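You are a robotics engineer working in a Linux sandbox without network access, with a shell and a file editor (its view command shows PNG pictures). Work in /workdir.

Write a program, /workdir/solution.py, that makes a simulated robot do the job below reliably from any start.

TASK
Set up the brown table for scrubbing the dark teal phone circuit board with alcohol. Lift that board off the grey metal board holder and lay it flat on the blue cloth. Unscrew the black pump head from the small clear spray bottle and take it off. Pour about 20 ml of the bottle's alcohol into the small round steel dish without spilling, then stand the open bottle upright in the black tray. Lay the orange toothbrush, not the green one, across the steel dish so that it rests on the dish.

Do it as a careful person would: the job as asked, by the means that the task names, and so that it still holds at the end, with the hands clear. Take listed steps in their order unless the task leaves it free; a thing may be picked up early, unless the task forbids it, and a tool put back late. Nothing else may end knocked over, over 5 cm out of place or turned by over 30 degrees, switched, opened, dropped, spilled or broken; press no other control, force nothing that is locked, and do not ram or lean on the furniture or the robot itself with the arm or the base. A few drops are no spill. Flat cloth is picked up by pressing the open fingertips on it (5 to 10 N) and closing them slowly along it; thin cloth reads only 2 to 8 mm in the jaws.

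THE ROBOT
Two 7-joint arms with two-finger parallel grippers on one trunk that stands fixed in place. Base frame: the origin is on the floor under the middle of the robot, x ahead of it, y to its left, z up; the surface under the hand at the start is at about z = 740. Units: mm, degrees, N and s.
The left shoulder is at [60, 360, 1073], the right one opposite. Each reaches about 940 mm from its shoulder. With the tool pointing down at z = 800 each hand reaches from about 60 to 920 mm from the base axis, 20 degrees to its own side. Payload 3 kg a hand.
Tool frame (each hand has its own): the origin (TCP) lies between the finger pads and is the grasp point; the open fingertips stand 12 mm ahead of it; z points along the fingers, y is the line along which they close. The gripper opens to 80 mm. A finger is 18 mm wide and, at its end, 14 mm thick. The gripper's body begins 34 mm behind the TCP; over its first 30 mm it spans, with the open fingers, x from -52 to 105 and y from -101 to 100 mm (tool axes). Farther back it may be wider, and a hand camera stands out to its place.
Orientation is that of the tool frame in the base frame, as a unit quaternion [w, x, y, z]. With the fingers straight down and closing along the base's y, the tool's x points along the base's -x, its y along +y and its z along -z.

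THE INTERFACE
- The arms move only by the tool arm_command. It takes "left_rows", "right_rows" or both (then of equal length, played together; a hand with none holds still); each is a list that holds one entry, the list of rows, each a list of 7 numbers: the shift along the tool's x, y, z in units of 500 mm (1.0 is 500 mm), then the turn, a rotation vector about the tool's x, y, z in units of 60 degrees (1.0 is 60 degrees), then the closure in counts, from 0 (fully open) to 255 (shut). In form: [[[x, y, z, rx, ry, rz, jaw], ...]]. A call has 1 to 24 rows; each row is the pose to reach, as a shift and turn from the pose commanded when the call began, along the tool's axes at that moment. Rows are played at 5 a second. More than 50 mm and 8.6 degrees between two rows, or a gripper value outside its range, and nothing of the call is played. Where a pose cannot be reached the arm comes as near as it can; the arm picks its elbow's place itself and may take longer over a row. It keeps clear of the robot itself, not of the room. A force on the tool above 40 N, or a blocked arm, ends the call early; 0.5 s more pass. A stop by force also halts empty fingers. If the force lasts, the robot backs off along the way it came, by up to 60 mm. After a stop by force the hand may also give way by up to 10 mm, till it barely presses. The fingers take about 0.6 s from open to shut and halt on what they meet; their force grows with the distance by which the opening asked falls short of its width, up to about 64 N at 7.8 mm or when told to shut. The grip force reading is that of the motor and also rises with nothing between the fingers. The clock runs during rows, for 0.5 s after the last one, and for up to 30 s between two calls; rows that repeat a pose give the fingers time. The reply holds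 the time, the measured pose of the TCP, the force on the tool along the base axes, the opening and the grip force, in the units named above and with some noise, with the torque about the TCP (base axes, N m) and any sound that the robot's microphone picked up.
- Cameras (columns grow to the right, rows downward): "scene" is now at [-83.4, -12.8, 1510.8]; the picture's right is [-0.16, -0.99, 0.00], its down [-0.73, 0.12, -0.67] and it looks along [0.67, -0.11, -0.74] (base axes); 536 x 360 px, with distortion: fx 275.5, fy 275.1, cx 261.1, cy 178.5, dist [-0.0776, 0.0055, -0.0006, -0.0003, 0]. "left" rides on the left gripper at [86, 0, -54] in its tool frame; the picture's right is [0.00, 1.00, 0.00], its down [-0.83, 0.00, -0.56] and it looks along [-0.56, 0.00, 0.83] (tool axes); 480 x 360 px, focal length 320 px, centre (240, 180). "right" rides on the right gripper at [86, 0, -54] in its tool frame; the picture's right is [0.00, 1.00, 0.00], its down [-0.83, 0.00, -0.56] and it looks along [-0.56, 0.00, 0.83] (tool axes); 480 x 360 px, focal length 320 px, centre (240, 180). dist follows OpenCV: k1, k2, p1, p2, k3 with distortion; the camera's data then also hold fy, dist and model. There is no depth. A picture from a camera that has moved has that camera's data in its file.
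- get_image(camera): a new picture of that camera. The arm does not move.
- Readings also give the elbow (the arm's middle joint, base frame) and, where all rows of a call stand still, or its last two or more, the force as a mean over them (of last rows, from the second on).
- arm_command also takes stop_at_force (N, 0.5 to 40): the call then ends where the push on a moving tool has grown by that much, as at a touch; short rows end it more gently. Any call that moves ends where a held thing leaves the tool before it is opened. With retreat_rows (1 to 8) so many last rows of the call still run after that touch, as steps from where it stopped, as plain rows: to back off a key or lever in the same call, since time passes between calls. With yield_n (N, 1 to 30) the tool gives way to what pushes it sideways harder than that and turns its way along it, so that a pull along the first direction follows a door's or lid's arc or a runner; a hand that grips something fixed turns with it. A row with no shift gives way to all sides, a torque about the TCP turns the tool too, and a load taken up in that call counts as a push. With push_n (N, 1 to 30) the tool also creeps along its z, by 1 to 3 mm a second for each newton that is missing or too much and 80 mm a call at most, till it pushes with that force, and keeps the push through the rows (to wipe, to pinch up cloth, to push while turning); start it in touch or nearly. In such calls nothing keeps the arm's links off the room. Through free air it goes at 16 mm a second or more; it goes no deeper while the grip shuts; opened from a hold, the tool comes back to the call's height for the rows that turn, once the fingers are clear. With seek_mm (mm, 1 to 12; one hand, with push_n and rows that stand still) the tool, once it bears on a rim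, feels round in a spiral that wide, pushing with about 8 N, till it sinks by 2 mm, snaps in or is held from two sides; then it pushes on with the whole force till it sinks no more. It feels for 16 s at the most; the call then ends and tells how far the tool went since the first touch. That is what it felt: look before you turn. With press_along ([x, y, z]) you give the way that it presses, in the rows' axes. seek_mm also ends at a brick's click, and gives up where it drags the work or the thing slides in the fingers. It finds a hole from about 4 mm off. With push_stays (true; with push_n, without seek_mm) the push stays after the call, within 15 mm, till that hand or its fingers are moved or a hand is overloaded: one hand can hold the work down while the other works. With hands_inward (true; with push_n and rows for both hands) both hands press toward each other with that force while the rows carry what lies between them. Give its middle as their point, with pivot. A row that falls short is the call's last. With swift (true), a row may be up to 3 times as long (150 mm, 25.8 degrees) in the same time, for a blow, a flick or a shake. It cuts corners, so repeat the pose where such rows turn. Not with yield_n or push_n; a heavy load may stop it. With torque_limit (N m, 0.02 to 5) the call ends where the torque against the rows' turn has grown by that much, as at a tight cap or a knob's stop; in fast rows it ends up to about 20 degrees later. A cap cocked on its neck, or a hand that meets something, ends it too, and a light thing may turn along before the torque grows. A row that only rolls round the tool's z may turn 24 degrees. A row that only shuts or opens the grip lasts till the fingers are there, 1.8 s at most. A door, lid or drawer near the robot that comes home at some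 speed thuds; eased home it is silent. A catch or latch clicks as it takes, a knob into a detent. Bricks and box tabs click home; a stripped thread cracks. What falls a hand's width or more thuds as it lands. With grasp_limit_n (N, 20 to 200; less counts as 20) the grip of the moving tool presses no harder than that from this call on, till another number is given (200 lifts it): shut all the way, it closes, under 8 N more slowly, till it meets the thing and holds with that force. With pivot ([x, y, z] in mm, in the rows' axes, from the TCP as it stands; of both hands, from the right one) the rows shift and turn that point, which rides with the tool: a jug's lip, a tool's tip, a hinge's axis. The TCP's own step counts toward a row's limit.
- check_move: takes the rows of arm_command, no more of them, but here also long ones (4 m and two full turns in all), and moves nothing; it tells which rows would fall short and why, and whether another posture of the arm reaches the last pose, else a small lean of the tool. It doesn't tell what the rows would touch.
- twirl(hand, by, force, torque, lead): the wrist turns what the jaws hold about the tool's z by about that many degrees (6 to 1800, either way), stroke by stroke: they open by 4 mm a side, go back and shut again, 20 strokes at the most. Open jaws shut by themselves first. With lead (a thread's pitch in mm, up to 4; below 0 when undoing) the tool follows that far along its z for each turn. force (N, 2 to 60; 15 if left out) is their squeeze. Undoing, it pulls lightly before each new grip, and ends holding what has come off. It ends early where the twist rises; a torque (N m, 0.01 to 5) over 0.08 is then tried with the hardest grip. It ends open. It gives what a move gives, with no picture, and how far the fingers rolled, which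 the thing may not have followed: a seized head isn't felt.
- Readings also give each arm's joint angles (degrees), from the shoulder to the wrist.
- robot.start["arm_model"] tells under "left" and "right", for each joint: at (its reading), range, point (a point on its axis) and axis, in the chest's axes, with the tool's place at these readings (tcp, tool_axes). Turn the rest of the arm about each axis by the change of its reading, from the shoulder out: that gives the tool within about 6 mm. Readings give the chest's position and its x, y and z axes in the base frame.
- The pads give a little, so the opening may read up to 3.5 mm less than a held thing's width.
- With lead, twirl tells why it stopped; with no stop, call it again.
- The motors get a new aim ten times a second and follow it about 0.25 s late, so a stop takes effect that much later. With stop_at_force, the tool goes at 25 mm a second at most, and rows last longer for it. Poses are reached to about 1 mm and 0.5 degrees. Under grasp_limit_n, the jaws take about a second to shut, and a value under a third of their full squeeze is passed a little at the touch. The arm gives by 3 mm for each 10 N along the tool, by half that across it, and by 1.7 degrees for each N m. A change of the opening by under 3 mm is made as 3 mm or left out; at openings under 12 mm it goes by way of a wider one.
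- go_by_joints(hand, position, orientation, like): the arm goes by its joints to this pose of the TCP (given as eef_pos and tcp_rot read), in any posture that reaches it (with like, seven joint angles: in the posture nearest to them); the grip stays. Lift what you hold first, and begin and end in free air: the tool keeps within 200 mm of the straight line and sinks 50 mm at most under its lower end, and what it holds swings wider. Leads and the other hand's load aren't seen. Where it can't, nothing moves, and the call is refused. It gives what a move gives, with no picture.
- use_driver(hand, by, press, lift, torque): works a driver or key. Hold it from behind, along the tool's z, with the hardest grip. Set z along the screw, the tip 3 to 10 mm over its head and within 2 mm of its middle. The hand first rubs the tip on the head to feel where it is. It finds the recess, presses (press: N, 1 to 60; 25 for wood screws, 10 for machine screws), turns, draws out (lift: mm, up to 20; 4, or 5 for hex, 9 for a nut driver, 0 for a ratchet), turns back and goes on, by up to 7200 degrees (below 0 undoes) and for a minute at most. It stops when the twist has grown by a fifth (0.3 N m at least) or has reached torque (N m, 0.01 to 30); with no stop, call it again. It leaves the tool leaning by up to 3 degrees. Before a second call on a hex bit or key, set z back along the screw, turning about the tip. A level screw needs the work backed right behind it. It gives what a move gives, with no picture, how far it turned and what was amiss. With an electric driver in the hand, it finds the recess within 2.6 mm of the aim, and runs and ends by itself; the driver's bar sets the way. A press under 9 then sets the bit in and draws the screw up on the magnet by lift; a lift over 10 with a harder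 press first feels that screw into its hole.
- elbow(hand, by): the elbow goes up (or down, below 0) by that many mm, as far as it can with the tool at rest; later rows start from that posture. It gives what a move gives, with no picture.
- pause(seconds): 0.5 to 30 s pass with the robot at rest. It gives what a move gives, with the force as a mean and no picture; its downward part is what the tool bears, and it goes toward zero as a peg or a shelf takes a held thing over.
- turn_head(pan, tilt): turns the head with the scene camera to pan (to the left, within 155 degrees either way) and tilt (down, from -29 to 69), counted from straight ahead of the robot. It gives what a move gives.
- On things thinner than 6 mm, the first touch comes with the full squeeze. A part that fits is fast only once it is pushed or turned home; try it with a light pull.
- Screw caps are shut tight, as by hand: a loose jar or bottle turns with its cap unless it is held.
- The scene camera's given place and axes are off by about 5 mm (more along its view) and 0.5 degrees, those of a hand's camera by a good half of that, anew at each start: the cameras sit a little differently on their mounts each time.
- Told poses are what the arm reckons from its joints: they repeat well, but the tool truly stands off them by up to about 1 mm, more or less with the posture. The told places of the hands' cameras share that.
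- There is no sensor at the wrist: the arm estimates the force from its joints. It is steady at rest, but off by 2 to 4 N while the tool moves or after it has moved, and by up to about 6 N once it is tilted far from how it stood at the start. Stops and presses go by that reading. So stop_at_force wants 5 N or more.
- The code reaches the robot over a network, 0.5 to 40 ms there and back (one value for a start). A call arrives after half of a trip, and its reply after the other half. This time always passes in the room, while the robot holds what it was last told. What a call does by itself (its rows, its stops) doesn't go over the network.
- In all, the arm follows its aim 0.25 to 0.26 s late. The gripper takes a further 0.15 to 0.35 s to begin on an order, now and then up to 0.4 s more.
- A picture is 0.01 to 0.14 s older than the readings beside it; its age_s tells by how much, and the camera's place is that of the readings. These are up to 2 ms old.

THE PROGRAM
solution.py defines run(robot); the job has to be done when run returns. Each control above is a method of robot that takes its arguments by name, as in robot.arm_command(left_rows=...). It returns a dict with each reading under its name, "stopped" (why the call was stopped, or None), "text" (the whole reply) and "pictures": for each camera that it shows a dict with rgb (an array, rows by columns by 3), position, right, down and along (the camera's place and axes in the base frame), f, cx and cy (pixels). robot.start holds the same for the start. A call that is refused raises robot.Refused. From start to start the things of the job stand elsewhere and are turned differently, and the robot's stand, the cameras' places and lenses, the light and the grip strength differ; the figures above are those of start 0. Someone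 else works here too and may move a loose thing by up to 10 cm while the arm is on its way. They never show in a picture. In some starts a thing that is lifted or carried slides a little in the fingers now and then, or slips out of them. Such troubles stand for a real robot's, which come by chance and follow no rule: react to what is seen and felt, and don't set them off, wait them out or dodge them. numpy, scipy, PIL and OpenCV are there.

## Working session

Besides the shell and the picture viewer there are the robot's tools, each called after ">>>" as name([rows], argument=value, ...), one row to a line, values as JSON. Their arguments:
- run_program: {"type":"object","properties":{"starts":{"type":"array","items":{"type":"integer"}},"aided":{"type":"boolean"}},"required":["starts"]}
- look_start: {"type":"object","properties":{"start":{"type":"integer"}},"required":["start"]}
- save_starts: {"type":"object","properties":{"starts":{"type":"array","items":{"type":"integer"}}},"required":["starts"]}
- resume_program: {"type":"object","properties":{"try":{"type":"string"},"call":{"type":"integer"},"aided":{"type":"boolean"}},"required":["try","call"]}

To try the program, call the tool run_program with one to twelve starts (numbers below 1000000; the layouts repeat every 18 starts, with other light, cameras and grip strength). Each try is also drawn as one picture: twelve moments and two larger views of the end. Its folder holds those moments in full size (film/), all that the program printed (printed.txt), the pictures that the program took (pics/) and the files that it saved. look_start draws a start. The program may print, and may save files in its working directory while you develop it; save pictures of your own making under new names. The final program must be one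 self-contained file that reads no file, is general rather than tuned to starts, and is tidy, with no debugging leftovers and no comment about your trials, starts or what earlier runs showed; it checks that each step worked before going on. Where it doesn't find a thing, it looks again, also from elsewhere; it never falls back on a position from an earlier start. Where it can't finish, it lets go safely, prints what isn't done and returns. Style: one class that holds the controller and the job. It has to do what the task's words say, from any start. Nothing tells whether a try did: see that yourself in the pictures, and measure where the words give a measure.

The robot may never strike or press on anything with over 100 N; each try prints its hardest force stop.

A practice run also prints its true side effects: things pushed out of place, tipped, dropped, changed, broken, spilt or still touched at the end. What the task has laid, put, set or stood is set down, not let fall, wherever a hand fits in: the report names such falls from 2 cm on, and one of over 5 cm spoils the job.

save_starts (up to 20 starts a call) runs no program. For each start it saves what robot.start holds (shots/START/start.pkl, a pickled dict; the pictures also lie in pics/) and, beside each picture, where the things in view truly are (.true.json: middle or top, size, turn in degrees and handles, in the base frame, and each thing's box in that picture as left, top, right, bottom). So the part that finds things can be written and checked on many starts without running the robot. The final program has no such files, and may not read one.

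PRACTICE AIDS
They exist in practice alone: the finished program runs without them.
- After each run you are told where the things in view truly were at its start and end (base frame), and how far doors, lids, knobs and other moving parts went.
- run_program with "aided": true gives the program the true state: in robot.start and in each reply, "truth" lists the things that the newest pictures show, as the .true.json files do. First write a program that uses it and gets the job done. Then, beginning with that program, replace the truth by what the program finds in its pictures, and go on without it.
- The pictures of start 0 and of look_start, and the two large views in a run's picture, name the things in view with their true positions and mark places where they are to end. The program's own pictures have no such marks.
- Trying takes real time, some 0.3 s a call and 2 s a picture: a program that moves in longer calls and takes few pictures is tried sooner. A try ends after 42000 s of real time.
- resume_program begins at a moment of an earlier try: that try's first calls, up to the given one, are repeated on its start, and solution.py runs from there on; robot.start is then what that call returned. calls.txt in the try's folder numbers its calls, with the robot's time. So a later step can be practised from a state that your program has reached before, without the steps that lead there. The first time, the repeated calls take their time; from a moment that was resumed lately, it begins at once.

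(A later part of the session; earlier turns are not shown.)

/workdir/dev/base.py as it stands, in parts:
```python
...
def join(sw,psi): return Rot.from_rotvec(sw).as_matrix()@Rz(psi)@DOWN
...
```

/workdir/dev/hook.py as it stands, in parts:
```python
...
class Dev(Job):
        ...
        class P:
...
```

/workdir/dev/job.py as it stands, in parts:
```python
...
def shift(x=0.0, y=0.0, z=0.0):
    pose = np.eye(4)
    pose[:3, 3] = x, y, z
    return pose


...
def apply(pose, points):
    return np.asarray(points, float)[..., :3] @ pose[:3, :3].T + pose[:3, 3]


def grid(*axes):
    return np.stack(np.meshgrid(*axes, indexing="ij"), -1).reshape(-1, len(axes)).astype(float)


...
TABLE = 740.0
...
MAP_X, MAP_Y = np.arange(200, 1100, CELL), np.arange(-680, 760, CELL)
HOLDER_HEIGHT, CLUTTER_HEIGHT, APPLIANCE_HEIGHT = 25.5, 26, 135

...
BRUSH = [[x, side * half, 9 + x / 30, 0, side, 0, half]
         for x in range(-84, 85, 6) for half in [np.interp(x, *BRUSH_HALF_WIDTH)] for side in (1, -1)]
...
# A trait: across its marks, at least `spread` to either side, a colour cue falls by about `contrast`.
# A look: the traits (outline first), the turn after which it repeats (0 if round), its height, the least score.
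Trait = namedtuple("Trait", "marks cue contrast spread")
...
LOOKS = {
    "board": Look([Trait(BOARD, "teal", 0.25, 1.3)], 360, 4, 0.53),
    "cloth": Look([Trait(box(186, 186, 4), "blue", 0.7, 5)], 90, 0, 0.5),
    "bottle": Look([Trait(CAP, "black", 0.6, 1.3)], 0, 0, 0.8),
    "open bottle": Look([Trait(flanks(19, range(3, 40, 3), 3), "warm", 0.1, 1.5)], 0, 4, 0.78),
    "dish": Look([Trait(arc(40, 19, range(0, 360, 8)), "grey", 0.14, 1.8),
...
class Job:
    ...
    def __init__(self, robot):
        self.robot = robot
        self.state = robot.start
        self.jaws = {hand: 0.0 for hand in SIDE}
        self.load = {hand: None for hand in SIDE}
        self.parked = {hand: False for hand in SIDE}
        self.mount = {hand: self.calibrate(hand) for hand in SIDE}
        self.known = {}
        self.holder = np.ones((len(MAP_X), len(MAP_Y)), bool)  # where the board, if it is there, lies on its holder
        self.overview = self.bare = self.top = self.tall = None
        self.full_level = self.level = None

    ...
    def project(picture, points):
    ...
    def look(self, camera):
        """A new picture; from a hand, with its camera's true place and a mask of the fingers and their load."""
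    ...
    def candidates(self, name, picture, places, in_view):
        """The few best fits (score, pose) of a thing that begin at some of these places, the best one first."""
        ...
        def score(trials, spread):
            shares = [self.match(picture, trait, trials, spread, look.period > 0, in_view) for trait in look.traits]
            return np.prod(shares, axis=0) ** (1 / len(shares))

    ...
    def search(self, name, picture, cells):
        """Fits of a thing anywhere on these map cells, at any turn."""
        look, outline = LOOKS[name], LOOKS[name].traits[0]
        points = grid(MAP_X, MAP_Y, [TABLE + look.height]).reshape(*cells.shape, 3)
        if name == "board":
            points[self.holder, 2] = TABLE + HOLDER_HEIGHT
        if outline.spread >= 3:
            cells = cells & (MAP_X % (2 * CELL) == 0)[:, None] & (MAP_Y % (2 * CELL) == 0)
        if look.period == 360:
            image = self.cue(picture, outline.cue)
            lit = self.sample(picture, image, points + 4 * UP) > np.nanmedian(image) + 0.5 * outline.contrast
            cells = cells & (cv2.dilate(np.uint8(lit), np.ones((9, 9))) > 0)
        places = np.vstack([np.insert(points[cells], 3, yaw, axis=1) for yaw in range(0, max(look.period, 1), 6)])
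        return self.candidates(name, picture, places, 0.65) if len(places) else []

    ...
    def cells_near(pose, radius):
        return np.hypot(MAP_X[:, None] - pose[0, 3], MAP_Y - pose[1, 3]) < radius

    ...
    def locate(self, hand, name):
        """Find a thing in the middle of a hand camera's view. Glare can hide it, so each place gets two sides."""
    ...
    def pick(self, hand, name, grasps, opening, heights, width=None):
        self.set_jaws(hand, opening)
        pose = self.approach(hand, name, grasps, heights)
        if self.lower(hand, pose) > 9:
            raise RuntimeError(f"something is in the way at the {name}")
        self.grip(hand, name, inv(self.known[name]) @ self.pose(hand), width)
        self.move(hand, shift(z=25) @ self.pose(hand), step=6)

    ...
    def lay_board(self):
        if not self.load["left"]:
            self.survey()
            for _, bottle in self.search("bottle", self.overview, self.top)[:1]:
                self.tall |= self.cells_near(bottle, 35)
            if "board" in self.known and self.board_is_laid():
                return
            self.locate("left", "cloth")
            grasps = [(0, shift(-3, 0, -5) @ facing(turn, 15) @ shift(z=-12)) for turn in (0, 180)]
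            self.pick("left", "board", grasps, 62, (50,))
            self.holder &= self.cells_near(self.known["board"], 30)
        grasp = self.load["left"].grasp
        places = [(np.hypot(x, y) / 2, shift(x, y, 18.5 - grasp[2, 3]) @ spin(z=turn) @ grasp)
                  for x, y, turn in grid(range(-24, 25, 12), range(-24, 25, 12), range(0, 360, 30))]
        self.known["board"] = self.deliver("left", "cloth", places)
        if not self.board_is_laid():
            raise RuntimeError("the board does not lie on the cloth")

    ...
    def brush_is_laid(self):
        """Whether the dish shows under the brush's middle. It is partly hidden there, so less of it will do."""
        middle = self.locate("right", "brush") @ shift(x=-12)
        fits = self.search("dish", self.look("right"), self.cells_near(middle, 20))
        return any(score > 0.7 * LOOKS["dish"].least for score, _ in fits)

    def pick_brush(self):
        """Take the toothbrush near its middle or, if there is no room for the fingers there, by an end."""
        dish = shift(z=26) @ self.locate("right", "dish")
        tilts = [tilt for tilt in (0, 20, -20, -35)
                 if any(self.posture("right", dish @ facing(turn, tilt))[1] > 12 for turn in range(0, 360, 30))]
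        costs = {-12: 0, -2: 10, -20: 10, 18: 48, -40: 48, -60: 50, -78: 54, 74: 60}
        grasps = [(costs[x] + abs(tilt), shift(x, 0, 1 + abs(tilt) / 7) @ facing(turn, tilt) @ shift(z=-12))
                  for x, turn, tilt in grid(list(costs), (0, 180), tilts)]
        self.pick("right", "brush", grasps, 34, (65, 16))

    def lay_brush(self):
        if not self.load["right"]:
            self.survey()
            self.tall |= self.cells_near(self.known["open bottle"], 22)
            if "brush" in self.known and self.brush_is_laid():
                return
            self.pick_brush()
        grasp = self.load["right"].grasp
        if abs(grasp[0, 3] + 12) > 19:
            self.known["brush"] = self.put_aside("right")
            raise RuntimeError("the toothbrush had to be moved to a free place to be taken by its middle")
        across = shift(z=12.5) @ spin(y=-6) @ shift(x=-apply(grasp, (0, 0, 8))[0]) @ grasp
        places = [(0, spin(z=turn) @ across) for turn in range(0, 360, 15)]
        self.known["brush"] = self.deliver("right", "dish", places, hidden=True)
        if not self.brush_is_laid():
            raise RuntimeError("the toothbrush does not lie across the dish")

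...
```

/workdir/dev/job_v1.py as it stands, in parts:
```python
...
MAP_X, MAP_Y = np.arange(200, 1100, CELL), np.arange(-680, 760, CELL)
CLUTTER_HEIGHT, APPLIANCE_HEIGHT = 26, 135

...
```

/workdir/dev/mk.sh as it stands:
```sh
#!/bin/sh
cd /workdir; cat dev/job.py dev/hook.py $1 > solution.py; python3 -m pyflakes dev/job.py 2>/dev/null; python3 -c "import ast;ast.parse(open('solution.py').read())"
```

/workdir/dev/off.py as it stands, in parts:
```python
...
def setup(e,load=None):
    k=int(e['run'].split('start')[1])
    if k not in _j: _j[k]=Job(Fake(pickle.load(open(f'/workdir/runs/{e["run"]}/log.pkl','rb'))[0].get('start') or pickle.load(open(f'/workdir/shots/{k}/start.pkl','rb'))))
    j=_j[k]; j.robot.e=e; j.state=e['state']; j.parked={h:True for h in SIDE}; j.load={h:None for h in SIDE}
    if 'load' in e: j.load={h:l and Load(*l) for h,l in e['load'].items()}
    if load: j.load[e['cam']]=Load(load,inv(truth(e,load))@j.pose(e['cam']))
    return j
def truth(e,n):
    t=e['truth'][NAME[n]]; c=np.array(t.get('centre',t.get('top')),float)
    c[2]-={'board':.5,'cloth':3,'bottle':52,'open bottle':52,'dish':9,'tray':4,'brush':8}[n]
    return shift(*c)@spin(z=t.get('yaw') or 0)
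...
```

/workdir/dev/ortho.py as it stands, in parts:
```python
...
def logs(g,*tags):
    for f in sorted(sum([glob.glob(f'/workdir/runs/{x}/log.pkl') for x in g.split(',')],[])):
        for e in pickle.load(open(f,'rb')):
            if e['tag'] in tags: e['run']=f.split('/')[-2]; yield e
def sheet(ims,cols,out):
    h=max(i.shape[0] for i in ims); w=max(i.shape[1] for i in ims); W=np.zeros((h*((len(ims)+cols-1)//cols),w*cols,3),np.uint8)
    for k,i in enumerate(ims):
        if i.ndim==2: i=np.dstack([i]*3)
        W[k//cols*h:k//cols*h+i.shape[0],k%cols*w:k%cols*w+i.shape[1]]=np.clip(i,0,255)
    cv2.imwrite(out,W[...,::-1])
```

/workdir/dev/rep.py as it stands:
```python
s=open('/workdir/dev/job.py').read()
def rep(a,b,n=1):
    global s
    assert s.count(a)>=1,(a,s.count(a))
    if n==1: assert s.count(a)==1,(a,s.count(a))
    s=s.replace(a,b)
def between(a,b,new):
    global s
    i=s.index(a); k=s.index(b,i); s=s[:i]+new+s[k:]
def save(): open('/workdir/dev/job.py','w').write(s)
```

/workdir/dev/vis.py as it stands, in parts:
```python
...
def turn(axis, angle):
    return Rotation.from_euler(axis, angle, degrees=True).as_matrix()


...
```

```bash
cd /workdir; cat > /tmp/v.py <<'EOF'
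exec(open('/workdir/dev/off.py').read())
ims=[]
for run,k in (('036_start2',26),('036_start4',21),('036_start3',17),('036_start2',8),('036_start16',24),('036_start16',16)):
    L=pickle.load(open(f'runs/{run}/log.pkl','rb')); e=L[k]; e['run']=run; j=setup(e); p=j.look('right'); t=truth(e,'brush')
    f=j.search('brush',p,j.cells_near(t,150))
    im=p['rgb'].copy(); u,v=j.project(p,apply(f[0][1],np.array(BRUSH)))
    for a,b in zip(u,v): cv2.circle(im,(int(a),int(b)),1,(0,0,255),-1)
    u,v=j.project(p,apply(t,[[-89,0,8],[89,0,8]]))
    for a,b in zip(u,v): cv2.circle(im,(int(a),int(b)),3,(0,255,0),1)
    ims+=[im]
sheet(ims,3,'/tmp/a.png')
EOF
python3 /tmp/v.py
```

```text
(no output)
```

View /tmp/a.png

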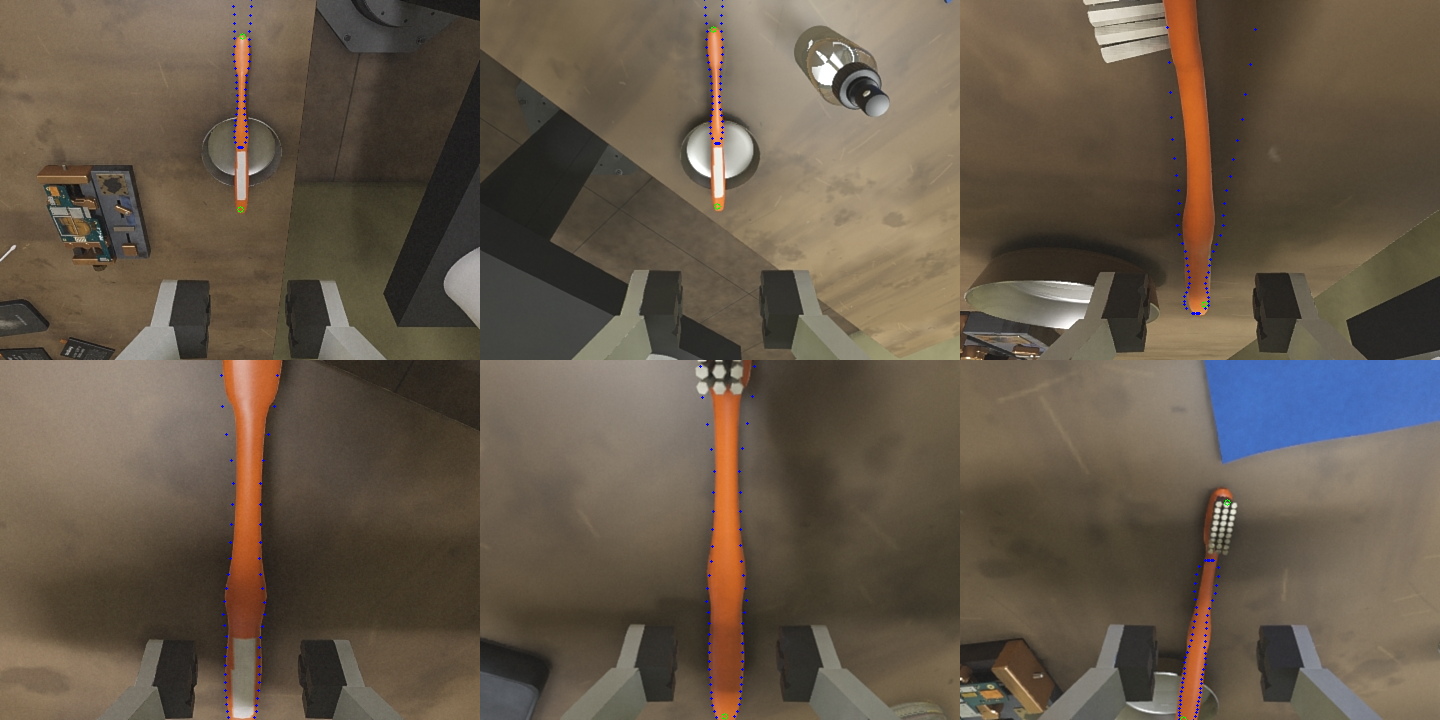

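```bash
cd /workdir; cat > /tmp/e.py <<'EOF'
exec(open('/workdir/dev/rep.py').read())
rep('return self.candidates(name, picture, places, 0.65) if len(places) else []','return self.candidates(name, picture, places, 1.0 if look.period == 360 else 0.65) if len(places) else []')
rep('costs = {-12: 0, -2: 10, -20: 10, 18: 48, -40: 48, -60: 50, -78: 54, 74: 60}','costs = {-8: 0, 0: 10, -16: 10, 20: 48, -40: 48, -58: 50, -74: 54, 74: 60}')
rep('abs(grasp[0, 3] + 12) > 19','abs(grasp[0, 3] + 8) > 18')
save()
EOF
python3 /tmp/e.py; cat > dev/t12.py <<'EOF'
exec(open('/workdir/dev/off.py').read())
from multiprocessing import Pool
cv2.setNumThreads(1)
E=list(logs('029*,030*,031*,032*,033*,034*,036*','locate:brush'))
def work(i):
    e=E[i]; j=setup(e); p=j.look(e['cam']); t=truth(e,'brush')
    c=np.array(p['position'])+np.array(p['along'])*(p['position'][2]-TABLE)/-p['along'][2]
    f=j.search('brush',p,j.cells_near(shift(*c),150)); off=norm((t[:3,3]-c)[:2])
    if not f: return (off,0,0,0,t[2,3],e['run'])
    d=(f[0][1]-t)[:2,3]; ax=f[0][1][:2,0]
    return (off,f[0][0],d@ax,norm(d-ax*(d@ax)),t[2,3],e['run'])
with Pool() as P: O=P.map(work,range(len(E)))
for name,sel in (('table',lambda o:o[0]<60 and o[4]<744),('raised',lambda o:o[0]<60 and o[4]>=744),('mid',lambda o:60<=o[0]<150),('far',lambda o:o[0]>=150)):
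    S=[o for o in O if sel(o)]
    print(name,len(S),' '.join(f"{o[1]:.2f}/{o[2]:.0f}/{o[3]:.0f}" for o in sorted(S,key=lambda o:o[1]*(-1 if name=='far' else 1))[:14]),'| worst',' '.join(f"{o[1]:.2f}/{o[2]:.0f}/{o[3]:.0f}" for o in sorted(S,key=lambda o:-abs(o[2]))[:6]))
EOF
python3 dev/t12.py
```

```text
table 78 0.70/2/0 0.70/1/1 0.73/-2/1 0.74/-1/0 0.74/-1/1 0.74/1/0 0.74/-2/1 0.74/2/0 0.76/-2/3 0.79/-0/1 0.80/-1/0 0.80/-3/1 0.80/-1/0 0.80/-0/1 | worst 0.88/5/3 0.97/3/1 0.93/3/1 0.93/3/1 0.87/-3/1 0.81/-3/1
raised 33 0.73/-6/9 0.75/4/2 0.76/4/5 0.77/4/5 0.77/-19/3 0.77/4/7 0.79/-12/6 0.79/-25/1 0.79/-25/1 0.79/-27/2 0.80/-13/4 0.80/-26/1 0.80/-25/1 0.80/-26/1 | worst 0.79/-27/2 0.83/-27/0 0.80/-26/1 0.80/-26/1 0.84/-26/0 0.80/-26/1
mid 31 0.59/5/3 0.59/5/3 0.68/-2/1 0.68/-2/1 0.75/-19/5 0.76/-19/5 0.77/-3/1 0.77/-18/0 0.78/-4/1 0.78/-1/3 0.79/-2/2 0.79/-4/2 0.80/-2/3 0.80/0/1 | worst 0.85/-21/1 0.75/-19/5 0.81/-19/1 0.76/-19/5 0.77/-18/0 0.82/-18/1
far 113 0.82/-1/3 0.72/-3/11 0.63/6/7 0.63/13/2 0.58/-25/2 0.57/-30/2 0.53/-41/2 0.52/-63/1 0.52/-82/1 0.51/-49/2 0.44/-424/267 0.43/-72/2 0.43/-423/270 0.42/-184/5 | worst 0.29/695/206 0.30/694/206 0.29/686/272 0.29/685/276 0.25/455/737 0.27/440/431
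```

```bash
cd /workdir; cat > /tmp/e.py <<'EOF'
exec(open('/workdir/dev/rep.py').read())
rep('HOLDER_HEIGHT, CLUTTER_HEIGHT, APPLIANCE_HEIGHT = 25.5, 26, 135','CLUTTER_HEIGHT, APPLIANCE_HEIGHT = 26, 135')
rep('360, 4, 0.53)','360, 25.5, 0.53)')
rep('''its height, the least score.''','''its first height, the least score.''')
rep('''        self.holder = np.ones((len(MAP_X), len(MAP_Y)), bool)  # where the board, if it is there, lies on its holder
''','''        self.rest_height = {name: np.full((len(MAP_X), len(MAP_Y)), look.height) for name, look in LOOKS.items()}
''')
rep('''        """Fits of a thing anywhere on these map cells, at any turn."""''','''        """Fits of a thing anywhere on these map cells, at any turn and at the height at which it would rest there."""''')
rep('''        points = grid(MAP_X, MAP_Y, [TABLE + look.height]).reshape(*cells.shape, 3)
        if name == "board":
            points[self.holder, 2] = TABLE + HOLDER_HEIGHT
''','''        points = np.dstack([*np.meshgrid(MAP_X, MAP_Y, indexing="ij"), TABLE + self.rest_height[name]])
''')
rep('''            self.holder &= self.cells_near(self.known["board"], 30)
''','''            self.rest_height["board"][~self.cells_near(self.known["board"], 30)] = 4
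''')
rep('''        self.pick("right", "brush", grasps, 34, (65, 16))
''','''        self.pick("right", "brush", grasps, 34, (65, 16))
''')
rep('''        middle = self.locate("right", "brush") @ shift(x=-12)
        fits = self.search("dish", self.look("right"), self.cells_near(middle, 20))''','''        self.rest_height["brush"] = 13 * self.cells_near(self.known["dish"], 40)
        middle = self.locate("right", "brush") @ shift(x=-8)
        fits = self.search("dish", self.look("right"), self.cells_near(middle, 22))''')
save()
EOF
python3 /tmp/e.py; sed -i "s/    f=j.search('brush',p,j.cells_near(shift/    j.rest_height['brush']=13*j.cells_near(truth(e,'dish'),40)\n&/" dev/t12.py; python3 dev/t12.py;  awk 'length>120' dev/job.py
```

```text
table 78 0.70/2/0 0.70/1/1 0.73/-2/1 0.74/-1/0 0.74/-1/1 0.74/1/0 0.74/-2/1 0.74/2/0 0.76/-2/3 0.79/-0/1 0.80/-1/0 0.80/-3/1 0.80/-1/0 0.80/-0/1 | worst 0.88/5/3 0.97/3/1 0.93/3/1 0.93/3/1 0.87/-3/1 0.81/-3/1
raised 33 0.77/4/7 0.78/-2/1 0.79/-7/1 0.80/-13/4 0.81/-11/1 0.81/-11/2 0.81/-2/1 0.81/-10/1 0.82/-10/2 0.82/-10/1 0.82/-10/1 0.82/-10/1 0.82/-10/2 0.82/-8/0 | worst 0.80/-13/4 0.81/-11/2 0.85/-11/3 0.81/-11/1 0.82/-10/2 0.82/-10/2
mid 31 0.59/5/3 0.59/5/3 0.68/-2/1 0.68/-2/1 0.73/-6/0 0.77/-3/1 0.77/-7/2 0.78/-4/1 0.78/-1/3 0.79/-8/1 0.79/-2/2 0.79/-4/2 0.80/-2/3 0.80/0/1 | worst 0.87/-10/1 0.85/-9/1 0.85/-9/0 0.81/-8/1 0.83/-8/1 0.82/-8/1
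far 113 0.82/-1/3 0.77/4/2 0.72/-3/2 0.63/13/2 0.58/-25/2 0.57/-30/2 0.53/-41/2 0.52/-63/1 0.52/-82/1 0.51/-49/2 0.44/-424/267 0.43/-72/2 0.43/-423/270 0.42/-184/5 | worst 0.29/695/206 0.30/694/206 0.29/686/272 0.29/685/276 0.25/455/737 0.27/440/431
```

```bash
cd /workdir; dev/mk.sh; cp dev/job.py dev/job_v2.py
```

```text
(no output)
```

>>> run_program(starts=[19,20,23,26,27,33], aided=true)

```text
start 19: the program ran to its end; ended at 329 s after 187 calls; force stops 0; side effects: none; picture: runs/037_start19/film.png
truly, at the start (base frame, mm): phone mainboard middle [621.0, 221.0, 766.0], turned -90.0 degrees; microfibre cloth middle [803.0, -52.0, 743.0], its own corners [[705.0, 41.0, 743.0], [709.0, -145.0, 743.0], [895.0, -142.0, 743.0], [891.0, 44.0, 743.0]], 100% lying open; small spray bottle middle [600.0, -129.0, 792.0], turned -90.0 degrees; steel parts dish middle [620.0, 79.0, 749.0], turned 16.0 degrees; black board tray top [651.0, -495.0, 744.0], turned 29.0 degrees; toothbrush middle [702.0, -287.0, 748.0], turned 52.0 degrees; spray button middle [600.0, -129.0, 865.0], slid to -0.0 (shut 0.0, open 4.0); chip clamp lever middle [569.0, 204.0, 757.0], turned to 0.0 degrees (shut 0.0, open 80.0); chip clamp slider middle [573.0, 267.0, 757.0], slid to 0.0 (shut 0.0, open 20.0); spray pump head middle [600.0, -129.0, 800.0], turned -90.0 degrees; right holder jaw middle [621.0, 192.0, 757.0], slid to 0.0 (shut -4.0, open 16.0); circuit board holder middle [601.0, 221.0, 752.0], turned -90.0 degrees; left holder jaw middle [621.0, 250.0, 757.0], slid to 0.0 (shut -4.0, open 16.0); holder screw knob middle [621.0, 264.0, 751.0], turned to 0.0 degrees (shut -480.0, open 1920.0); cotton swab middle [788.0, 330.0, 742.0], turned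 -138.0 degrees; board tray middle [651.0, -495.0, 747.0], turned 29.0 degrees
truly, at the end (base frame, mm): phone mainboard middle [793.0, -53.0, 747.0], turned -60.0 degrees; microfibre cloth middle [803.0, -51.0, 743.0], its own corners [[706.0, 39.0, 743.0], [709.0, -144.0, 743.0], [893.0, -141.0, 743.0], [892.0, 44.0, 743.0]], 100% lying open; small spray bottle middle [651.0, -495.0, 796.0], turned -48.0 degrees; steel parts dish middle [620.0, 79.0, 749.0], turned 16.0 degrees; black board tray top [651.0, -495.0, 744.0], turned 29.0 degrees; toothbrush middle [622.0, 82.0, 761.0], turned 30.0 degrees; board tray middle [651.0, -495.0, 747.0], turned 29.0 degrees
truly, parts that move: spray button slides from 0 (shut) to 4 (open) mm: -0 at the start, -0 to -0 on the way, -0 at the end; chip clamp lever turns from 0 (shut) to 80 (open) degrees: 0 at the start, 0 to 0 on the way, 0 at the end; chip clamp slider slides from 0 (shut) to 20 (open) mm: 0 at the start, 0 to 0 on the way, 0 at the end; right holder jaw slides from -4 (shut) to 16 (open) mm: 0 at the start, 0 to 0 on the way, -0 at the end; left holder jaw slides from -4 (shut) to 16 (open) mm: 0 at the start, 0 to 0 on the way, -0 at the end; holder screw knob turns from -480 (shut) to 1920 (open) degrees: 0 at the start, 0 to 0 on the way, -0 at the end; cleaner lid turns from 0 (shut) to 105 (open) degrees: -0 at the start, -0 to -0 on the way, -0 at the end; cleaner start button slides from 0 (shut) to 2 (open) mm: -0 at the start, -0 to -0 on the way, -0 at the end
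Trouble: the left hand fell short: out of reach.
About 21 ml are poured.
[300]   brush #29 ok 0.94 at [ 704 -281  740] err [3, 5, 0]
[312] inhand brush right off [-7, 1, 0] tilt 6
Done.
# t 329.4 levels 55.625 34.5 tips [90.6] least {'clot': 0.62, 'boar': 0.8, 'tray': 0.97, 'bott': 0.92, 'dish': 0.77, 'open': 0.98, 'brus': 0.94}

start 20: the program ran to its end; ended at 322 s after 184 calls; force stops 0; side effects: none; picture: runs/037_start20/film.png
truly, at the start (base frame, mm): phone mainboard middle [605.0, 250.0, 766.0], turned -90.0 degrees; microfibre cloth middle [753.0, -52.0, 743.0], its own corners [[655.0, 41.0, 743.0], [659.0, -145.0, 743.0], [845.0, -142.0, 743.0], [841.0, 43.0, 743.0]], 100% lying open; small spray bottle middle [584.0, -100.0, 792.0], turned -90.0 degrees; steel parts dish middle [420.0, 161.0, 749.0], turned -44.0 degrees; black board tray top [896.0, -299.0, 744.0], turned -174.0 degrees; toothbrush middle [429.0, -263.0, 748.0], turned -160.0 degrees; chip clamp lever middle [553.0, 233.0, 757.0], turned to 0.0 degrees (shut 0.0, open 80.0); spray button middle [584.0, -100.0, 865.0], slid to -0.0 (shut 0.0, open 4.0); right holder jaw middle [605.0, 221.0, 757.0], slid to 0.0 (shut -4.0, open 16.0); circuit board holder middle [585.0, 250.0, 752.0], turned -90.0 degrees; spray pump head middle [584.0, -100.0, 800.0], turned -90.0 degrees; chip clamp slider middle [557.0, 295.0, 757.0], slid to 0.0 (shut 0.0, open 20.0); left holder jaw middle [605.0, 279.0, 757.0], slid to 0.0 (shut -4.0, open 16.0); holder screw knob middle [605.0, 293.0, 751.0], turned to 0.0 degrees (shut -480.0, open 1920.0); cotton swab middle [738.0, 329.0, 742.0], turned -138.0 degrees; flat precision screwdriver middle [806.0, 94.0, 746.0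], turned 14.0 degrees
truly, at the end (base frame, mm): phone mainboard middle [756.0, -54.0, 747.0], turned -29.0 degrees; microfibre cloth middle [753.0, -52.0, 743.0], its own corners [[656.0, 39.0, 743.0], [659.0, -146.0, 743.0], [843.0, -141.0, 743.0], [841.0, 44.0, 743.0]], 100% lying open; small spray bottle middle [899.0, -298.0, 796.0], turned -131.0 degrees; steel parts dish middle [420.0, 160.0, 749.0], turned -44.0 degrees; black board tray top [896.0, -299.0, 744.0], turned -174.0 degrees; toothbrush middle [421.0, 146.0, 761.0], turned -90.0 degrees; chip clamp slider middle [557.0, 295.0, 757.0], slid to 0.0 (shut 0.0, open 20.0)
truly, parts that move: chip clamp lever turns from 0 (shut) to 80 (open) degrees: 0 at the start, 0 to 0 on the way, 0 at the end; spray button slides from 0 (shut) to 4 (open) mm: -0 at the start, -0 to -0 on the way, -0 at the end; right holder jaw slides from -4 (shut) to 16 (open) mm: 0 at the start, 0 to 0 on the way, -0 at the end; chip clamp slider slides from 0 (shut) to 20 (open) mm: 0 at the start, 0 to 0 on the way, 0 at the end; left holder jaw slides from -4 (shut) to 16 (open) mm: 0 at the start, 0 to 0 on the way, -0 at the end; holder screw knob turns from -480 (shut) to 1920 (open) degrees: 0 at the start, 0 to 0 on the way, -0 at the end; cleaner lid turns from 0 (shut) to 105 (open) degrees: -0 at the start, -0 to -0 on the way, -0 at the end; stencil tin lid turns from 0 (shut) to 110 (open) degrees: -0 at the start, -0 to -0 on the way, -0 at the end
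About 23 ml are poured.
[290]   brush #29 ok 0.96 at [ 436 -261  740] err [7, 1, 0]
[303] inhand brush right off [7, 0, 0] tilt 6
Done.
# t 321.7 levels 45.75 23.0 tips [94.8] least {'clot': 0.62, 'boar': 0.8, 'tray': 0.93, 'bott': 0.95, 'dish': 0.72, 'open': 0.99, 'brus': 0.86}

start 23: the program ran to its end; ended at 329 s after 186 calls; force stops 0; side effects: none; picture: runs/037_start23/film.png
truly, at the start (base frame, mm): phone mainboard middle [571.0, 289.0, 766.0], turned -90.0 degrees; microfibre cloth middle [753.0, 48.0, 743.0], its own corners [[655.0, 141.0, 743.0], [659.0, -45.0, 743.0], [845.0, -42.0, 743.0], [841.0, 144.0, 743.0]], 100% lying open; small spray bottle middle [550.0, -61.0, 792.0], turned -90.0 degrees; steel parts dish middle [400.0, 93.0, 749.0], turned 84.0 degrees; black board tray top [933.0, -184.0, 744.0], turned -157.0 degrees; toothbrush middle [504.0, -201.0, 748.0], turned -167.0 degrees; spray button middle [550.0, -61.0, 865.0], slid to -0.0 (shut 0.0, open 4.0); spray pump head middle [550.0, -61.0, 800.0], turned -90.0 degrees; chip clamp lever middle [519.0, 272.0, 757.0], turned to 0.0 degrees (shut 0.0, open 80.0); right holder jaw middle [571.0, 260.0, 757.0], slid to 0.0 (shut -4.0, open 16.0); circuit board holder middle [551.0, 289.0, 752.0], turned -90.0 degrees; chip clamp slider middle [523.0, 335.0, 757.0], slid to 0.0 (shut 0.0, open 20.0); left holder jaw middle [571.0, 318.0, 757.0], slid to 0.0 (shut -4.0, open 16.0); holder screw knob middle [571.0, 332.0, 751.0], turned to 0.0 degrees (shut -480.0, open 1920.0); flat precision screwdriver middle [806.0, 194.0, 746.0], turned 14.0 degrees; cross precision screwdriver middle [821.0, 240.0, 746.0], turned -6.0 degrees
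truly, at the end (base frame, mm): phone mainboard middle [750.0, 46.0, 747.0], turned 179.0 degrees; microfibre cloth middle [753.0, 48.0, 743.0], its own corners [[655.0, 140.0, 743.0], [660.0, -45.0, 743.0], [845.0, -42.0, 743.0], [841.0, 143.0, 743.0]], 100% lying open; small spray bottle middle [913.0, -193.0, 796.0], turned -141.0 degrees; steel parts dish middle [400.0, 93.0, 749.0], turned 85.0 degrees; black board tray top [933.0, -184.0, 744.0], turned -157.0 degrees; toothbrush middle [399.0, 84.0, 761.0], turned -90.0 degrees; chip clamp slider middle [523.0, 334.0, 757.0], slid to 0.0 (shut 0.0, open 20.0); holder screw knob middle [571.0, 332.0, 751.0], turned to -0.0 degrees (shut -480.0, open 1920.0); left holder jaw middle [571.0, 318.0, 757.0], slid to -0.0 (shut -4.0, open 16.0); circuit board holder middle [550.0, 289.0, 752.0], turned -90.0 degrees
truly, parts that move: spray button slides from 0 (shut) to 4 (open) mm: -0 at the start, -0 to -0 on the way, -0 at the end; chip clamp lever turns from 0 (shut) to 80 (open) degrees: 0 at the start, 0 to 0 on the way, 0 at the end; right holder jaw slides from -4 (shut) to 16 (open) mm: 0 at the start, 0 to 0 on the way, 0 at the end; chip clamp slider slides from 0 (shut) to 20 (open) mm: 0 at the start, 0 to 0 on the way, 0 at the end; left holder jaw slides from -4 (shut) to 16 (open) mm: 0 at the start, 0 to 0 on the way, -0 at the end; holder screw knob turns from -480 (shut) to 1920 (open) degrees: 0 at the start, 0 to 0 on the way, -0 at the end; cleaner lid turns from 0 (shut) to 105 (open) degrees: -0 at the start, -0 to -0 on the way, -0 at the end; cleaner start button slides from 0 (shut) to 2 (open) mm: -0 at the start, -0 to -0 on the way, -0 at the end
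[37] inhand board left off [4, 1, 0] tilt 1
[203] inhand bottle left off [1, 0, 6] tilt 55
About 19 ml are poured.
[312] inhand brush right off [1, 0, -13] tilt 19
Done.
# t 328.8 levels 56.125 36.75 tips [89.9] least {'clot': 0.8, 'boar': 0.73, 'tray': 0.72, 'bott': 0.95, 'dish': 0.69, 'open': 0.97, 'brus': 0.87}

start 26: the program ran to its end; ended at 319 s after 184 calls; force stops 0; side effects: none; picture: runs/037_start26/film.png
truly, at the start (base frame, mm): phone mainboard middle [532.0, 300.0, 766.0], turned -90.0 degrees; microfibre cloth middle [753.0, -2.0, 743.0], its own corners [[655.0, 91.0, 743.0], [659.0, -95.0, 743.0], [845.0, -92.0, 743.0], [841.0, 93.0, 743.0]], 100% lying open; small spray bottle middle [511.0, -50.0, 792.0], turned -90.0 degrees; steel parts dish middle [523.0, 73.0, 749.0], turned -29.0 degrees; black board tray top [556.0, -290.0, 744.0], turned -108.0 degrees; toothbrush middle [621.0, -28.0, 748.0], turned -100.0 degrees; right holder jaw middle [532.0, 271.0, 757.0], slid to 0.0 (shut -4.0, open 16.0); chip clamp lever middle [480.0, 283.0, 757.0], turned to 0.0 degrees (shut 0.0, open 80.0); left holder jaw middle [532.0, 329.0, 757.0], slid to 0.0 (shut -4.0, open 16.0); circuit board holder middle [512.0, 300.0, 752.0], turned -90.0 degrees; chip clamp slider middle [484.0, 345.0, 757.0], slid to 0.0 (shut 0.0, open 20.0); holder screw knob middle [532.0, 343.0, 751.0], turned to 0.0 degrees (shut -480.0, open 1920.0); cleaner lid middle [809.0, -490.0, 856.0], turned to -0.0 degrees (shut 0.0, open 105.0); cotton swab middle [738.0, 379.0, 742.0], turned -138.0 degrees; board tray middle [556.0, -290.0, 747.0], turned -108.0 degrees; spray pump head middle [511.0, -50.0, 800.0], turned -90.0 degrees
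truly, at the end (base frame, mm): phone mainboard middle [755.0, -3.0, 747.0], turned -59.0 degrees; microfibre cloth middle [753.0, -2.0, 743.0], its own corners [[656.0, 90.0, 743.0], [658.0, -95.0, 743.0], [844.0, -91.0, 743.0], [841.0, 93.0, 743.0]], 100% lying open; small spray bottle middle [558.0, -291.0, 796.0], turned -95.0 degrees; steel parts dish middle [523.0, 73.0, 749.0], turned -30.0 degrees; black board tray top [556.0, -290.0, 744.0], turned -108.0 degrees; toothbrush middle [528.0, 62.0, 761.0], turned -75.0 degrees; holder screw knob middle [532.0, 343.0, 751.0], turned to 0.0 degrees (shut -480.0, open 1920.0); left holder jaw middle [532.0, 329.0, 757.0], slid to 0.0 (shut -4.0, open 16.0); circuit board holder middle [512.0, 300.0, 752.0], turned -90.0 degrees; right holder jaw middle [532.0, 271.0, 757.0], slid to -0.0 (shut -4.0, open 16.0); board tray middle [556.0, -290.0, 747.0], turned -108.0 degrees
truly, parts that move: right holder jaw slides from -4 (shut) to 16 (open) mm: 0 at the start, 0 to 0 on the way, -0 at the end; chip clamp lever turns from 0 (shut) to 80 (open) degrees: 0 at the start, 0 to 0 on the way, 0 at the end; left holder jaw slides from -4 (shut) to 16 (open) mm: 0 at the start, 0 to 0 on the way, 0 at the end; chip clamp slider slides from 0 (shut) to 20 (open) mm: 0 at the start, 0 to 0 on the way, 0 at the end; holder screw knob turns from -480 (shut) to 1920 (open) degrees: 0 at the start, 0 to 0 on the way, 0 at the end; cleaner lid turns from 0 (shut) to 105 (open) degrees: -0 at the start, -0 to -0 on the way, -0 at the end; cleaner start button slides from 0 (shut) to 2 (open) mm: -0 at the start, -0 to -0 on the way, -0 at the end; spray button slides from 0 (shut) to 4 (open) mm: -0 at the start, -0 to -0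 on the way, -0 at the end
About 20 ml are poured.
[303] inhand brush right off [5, -1, 0] tilt 6
Done.
# t 319.5 levels 53.5 33.5 tips [91.3] least {'clot': 0.66, 'boar': 0.77, 'tray': 0.95, 'bott': 0.86, 'dish': 0.88, 'open': 0.97, 'brus': 0.87}

start 27: the program ran to its end; ended at 327 s after 185 calls; force stops 0; side effects: none; picture: runs/037_start27/film.png
truly, at the start (base frame, mm): phone mainboard middle [521.0, 246.0, 766.0], turned -90.0 degrees; microfibre cloth middle [703.0, -2.0, 743.0], its own corners [[605.0, 91.0, 743.0], [609.0, -95.0, 743.0], [795.0, -92.0, 743.0], [791.0, 94.0, 743.0]], 100% lying open; small spray bottle middle [500.0, -104.0, 792.0], turned -90.0 degrees; steel parts dish middle [427.0, 0.0, 749.0], turned -36.0 degrees; black board tray top [511.0, -405.0, 744.0], turned 36.0 degrees; toothbrush middle [333.0, -343.0, 748.0], turned 75.0 degrees; cleaner lid middle [759.0, -490.0, 856.0], turned to -0.0 degrees (shut 0.0, open 105.0); board tray middle [511.0, -405.0, 747.0], turned 36.0 degrees; spray pump head middle [500.0, -104.0, 800.0], turned -90.0 degrees; ultrasonic cleaner middle [760.0, -490.0, 796.0], turned -90.0 degrees; right holder jaw middle [521.0, 217.0, 757.0], slid to 0.0 (shut -4.0, open 16.0); cleaner start button middle [693.0, -551.0, 780.0], slid to -0.0 (shut 0.0, open 2.0); left holder jaw middle [521.0, 275.0, 757.0], slid to 0.0 (shut -4.0, open 16.0); flat precision screwdriver middle [756.0, 144.0, 746.0], turned 14.0 degrees; circuit board holder middle [501.0, 246.0, 752.0], turned -90.0 degrees; holder screw knob middle [521.0, 289.0, 751.0], turned to 0.0 degrees (shut -480.0, open 1920.0)
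truly, at the end (base frame, mm): phone mainboard middle [707.0, -4.0, 747.0], turned -149.0 degrees; microfibre cloth middle [703.0, -2.0, 743.0], its own corners [[605.0, 91.0, 743.0], [609.0, -94.0, 743.0], [795.0, -92.0, 743.0], [790.0, 93.0, 743.0]], 100% lying open; small spray bottle middle [512.0, -407.0, 796.0], turned -102.0 degrees; steel parts dish middle [427.0, 0.0, 749.0], turned -36.0 degrees; black board tray top [511.0, -405.0, 744.0], turned 36.0 degrees; toothbrush middle [428.0, -1.0, 761.0], turned 74.0 degrees; board tray middle [511.0, -405.0, 747.0], turned 36.0 degrees; chip clamp slider middle [473.0, 292.0, 757.0], slid to 0.0 (shut 0.0, open 20.0); holder screw knob middle [521.0, 289.0, 751.0], turned to -0.0 degrees (shut -480.0, open 1920.0); left holder jaw middle [521.0, 275.0, 757.0], slid to -0.0 (shut -4.0, open 16.0); cleaner lid middle [759.0, -490.0, 856.0], turned to -0.0 degrees (shut 0.0, open 105.0); circuit board holder middle [501.0, 246.0, 752.0], turned -90.0 degrees; cleaner start button middle [693.0, -551.0, 780.0], slid to -0.0 (shut 0.0, open 2.0)
truly, parts that move: cleaner lid turns from 0 (shut) to 105 (open) degrees: -0 at the start, -0 to -0 on the way, -0 at the end; right holder jaw slides from -4 (shut) to 16 (open) mm: 0 at the start, 0 to 0 on the way, -0 at the end; cleaner start button slides from 0 (shut) to 2 (open) mm: -0 at the start, -0 to -0 on the way, -0 at the end; left holder jaw slides from -4 (shut) to 16 (open) mm: 0 at the start, 0 to 0 on the way, -0 at the end; holder screw knob turns from -480 (shut) to 1920 (open) degrees: 0 at the start, 0 to 0 on the way, -0 at the end; chip clamp slider slides from 0 (shut) to 20 (open) mm: 0 at the start, 0 to 0 on the way, 0 at the end; chip clamp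 lever turns from 0 (shut) to 80 (open) degrees: 0 at the start, 0 to 0 on the way, 0 at the end; spray button slides from 0 (shut) to 4 (open) mm: -0 at the start, -0 to -0 on the way, -0 at the end
About 21 ml are poured.
Done.
# t 327.1 levels 59.625 39.0 tips [88.7] least {'clot': 0.75, 'boar': 0.83, 'tray': 0.92, 'bott': 0.91, 'dish': 0.67, 'open': 0.98, 'brus': 0.92}

start 33: the program ran to its end; ended at 319 s after 189 calls; force stops 0; side effects: none; picture: runs/037_start33/film.png
truly, at the start (base frame, mm): phone mainboard middle [571.0, 266.0, 766.0], turned -90.0 degrees; microfibre cloth middle [753.0, -2.0, 743.0], its own corners [[655.0, 91.0, 743.0], [659.0, -95.0, 743.0], [845.0, -92.0, 743.0], [841.0, 93.0, 743.0]], 100% lying open; small spray bottle middle [550.0, -84.0, 792.0], turned -90.0 degrees; steel parts dish middle [597.0, 16.0, 749.0], turned -3.0 degrees; black board tray top [572.0, -404.0, 744.0], turned 72.0 degrees; toothbrush middle [415.0, -345.0, 748.0], turned 103.0 degrees; chip clamp lever middle [519.0, 249.0, 757.0], turned to 0.0 degrees (shut 0.0, open 80.0); right holder jaw middle [571.0, 237.0, 757.0], slid to 0.0 (shut -4.0, open 16.0); spray pump head middle [550.0, -84.0, 800.0], turned -90.0 degrees; board tray middle [572.0, -404.0, 747.0], turned 72.0 degrees; circuit board holder middle [551.0, 266.0, 752.0], turned -90.0 degrees; left holder jaw middle [571.0, 295.0, 757.0], slid to 0.0 (shut -4.0, open 16.0); chip clamp slider middle [523.0, 311.0, 757.0], slid to 0.0 (shut 0.0, open 20.0); holder screw knob middle [571.0, 309.0, 751.0], turned to 0.0 degrees (shut -480.0, open 1920.0); flat precision screwdriver middle [806.0, 144.0, 746.0], turned 14.0 degrees; cross precision screwdriver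 middle [821.0, 190.0, 746.0], turned -6.0 degrees
truly, at the end (base frame, mm): phone mainboard middle [754.0, -1.0, 747.0], turned -59.0 degrees; microfibre cloth middle [753.0, -2.0, 743.0], its own corners [[655.0, 90.0, 743.0], [659.0, -95.0, 743.0], [845.0, -92.0, 743.0], [841.0, 93.0, 743.0]], 100% lying open; small spray bottle middle [572.0, -406.0, 796.0], turned -93.0 degrees; steel parts dish middle [597.0, 17.0, 749.0], turned -2.0 degrees; black board tray top [572.0, -404.0, 744.0], turned 72.0 degrees; toothbrush middle [598.0, 26.0, 761.0], turned 106.0 degrees; board tray middle [572.0, -404.0, 747.0], turned 72.0 degrees; holder screw knob middle [571.0, 309.0, 751.0], turned to 0.0 degrees (shut -480.0, open 1920.0); left holder jaw middle [571.0, 295.0, 757.0], slid to 0.0 (shut -4.0, open 16.0); circuit board holder middle [551.0, 266.0, 752.0], turned -90.0 degrees
truly, parts that move: chip clamp lever turns from 0 (shut) to 80 (open) degrees: 0 at the start, 0 to 0 on the way, 0 at the end; right holder jaw slides from -4 (shut) to 16 (open) mm: 0 at the start, 0 to 0 on the way, -0 at the end; left holder jaw slides from -4 (shut) to 16 (open) mm: 0 at the start, 0 to 0 on the way, 0 at the end; chip clamp slider slides from 0 (shut) to 20 (open) mm: 0 at the start, 0 to 0 on the way, 0 at the end; holder screw knob turns from -480 (shut) to 1920 (open) degrees: 0 at the start, 0 to 0 on the way, 0 at the end; cleaner lid turns from 0 (shut) to 105 (open) degrees: -0 at the start, -0 to -0 on the way, -0 at the end; cleaner start button slides from 0 (shut) to 2 (open) mm: -0 at the start, -0 to -0 on the way, -0 at the end; spray button slides from 0 (shut) to 4 (open) mm: -0 at the start, -0 to -0 on the way, -0 at the end
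[202] inhand bottle left off [1, 0, -4] tilt 70
[202]   slide 38.0 -> 38.0 true 42.3
[218]   slide 38.0 -> 41.5 true 42.1
About 22 ml are poured.
Done.
# t 318.5 levels 50.25 28.375 tips [93.0] least {'clot': 0.7, 'boar': 0.78, 'tray': 0.95, 'bott': 0.95, 'dish': 0.73, 'open': 0.99, 'brus': 0.68}
```

```bash
cd /workdir; ls; ls dev; wc -l dev/job.py; diff dev/job.py dev/job_v2.py && echo same; python -m pyflakes dev/job.py; awk 'length>120' dev/job.py | wc -l
```

```text
dev
pics
runs
shots
solution.py
start0
aided.py
base.py
cal.py
crop.py
ev.py
fing.py
fing2.py
hook.py
inhand.py
job.py
job_v1.py
job_v2.py
lev.py
map1.py
marg.py
mk.sh
mont.py
off.py
ortho.py
pour.py
px.py
rep.py
res.py
t1.py
t10.py
t11.py
t12.py
t2.py
t3.py
t4.py
t5.py
t6.py
t7.py
t8.py
t9.py
tags.py
vis.py
x_board.py
x_bot.py
x_drop.py
x_lev.py
x_near.py
x_par.py
x_pour.py
1041 dev/job.py
same
0
python3.13: No module named pyflakes
```

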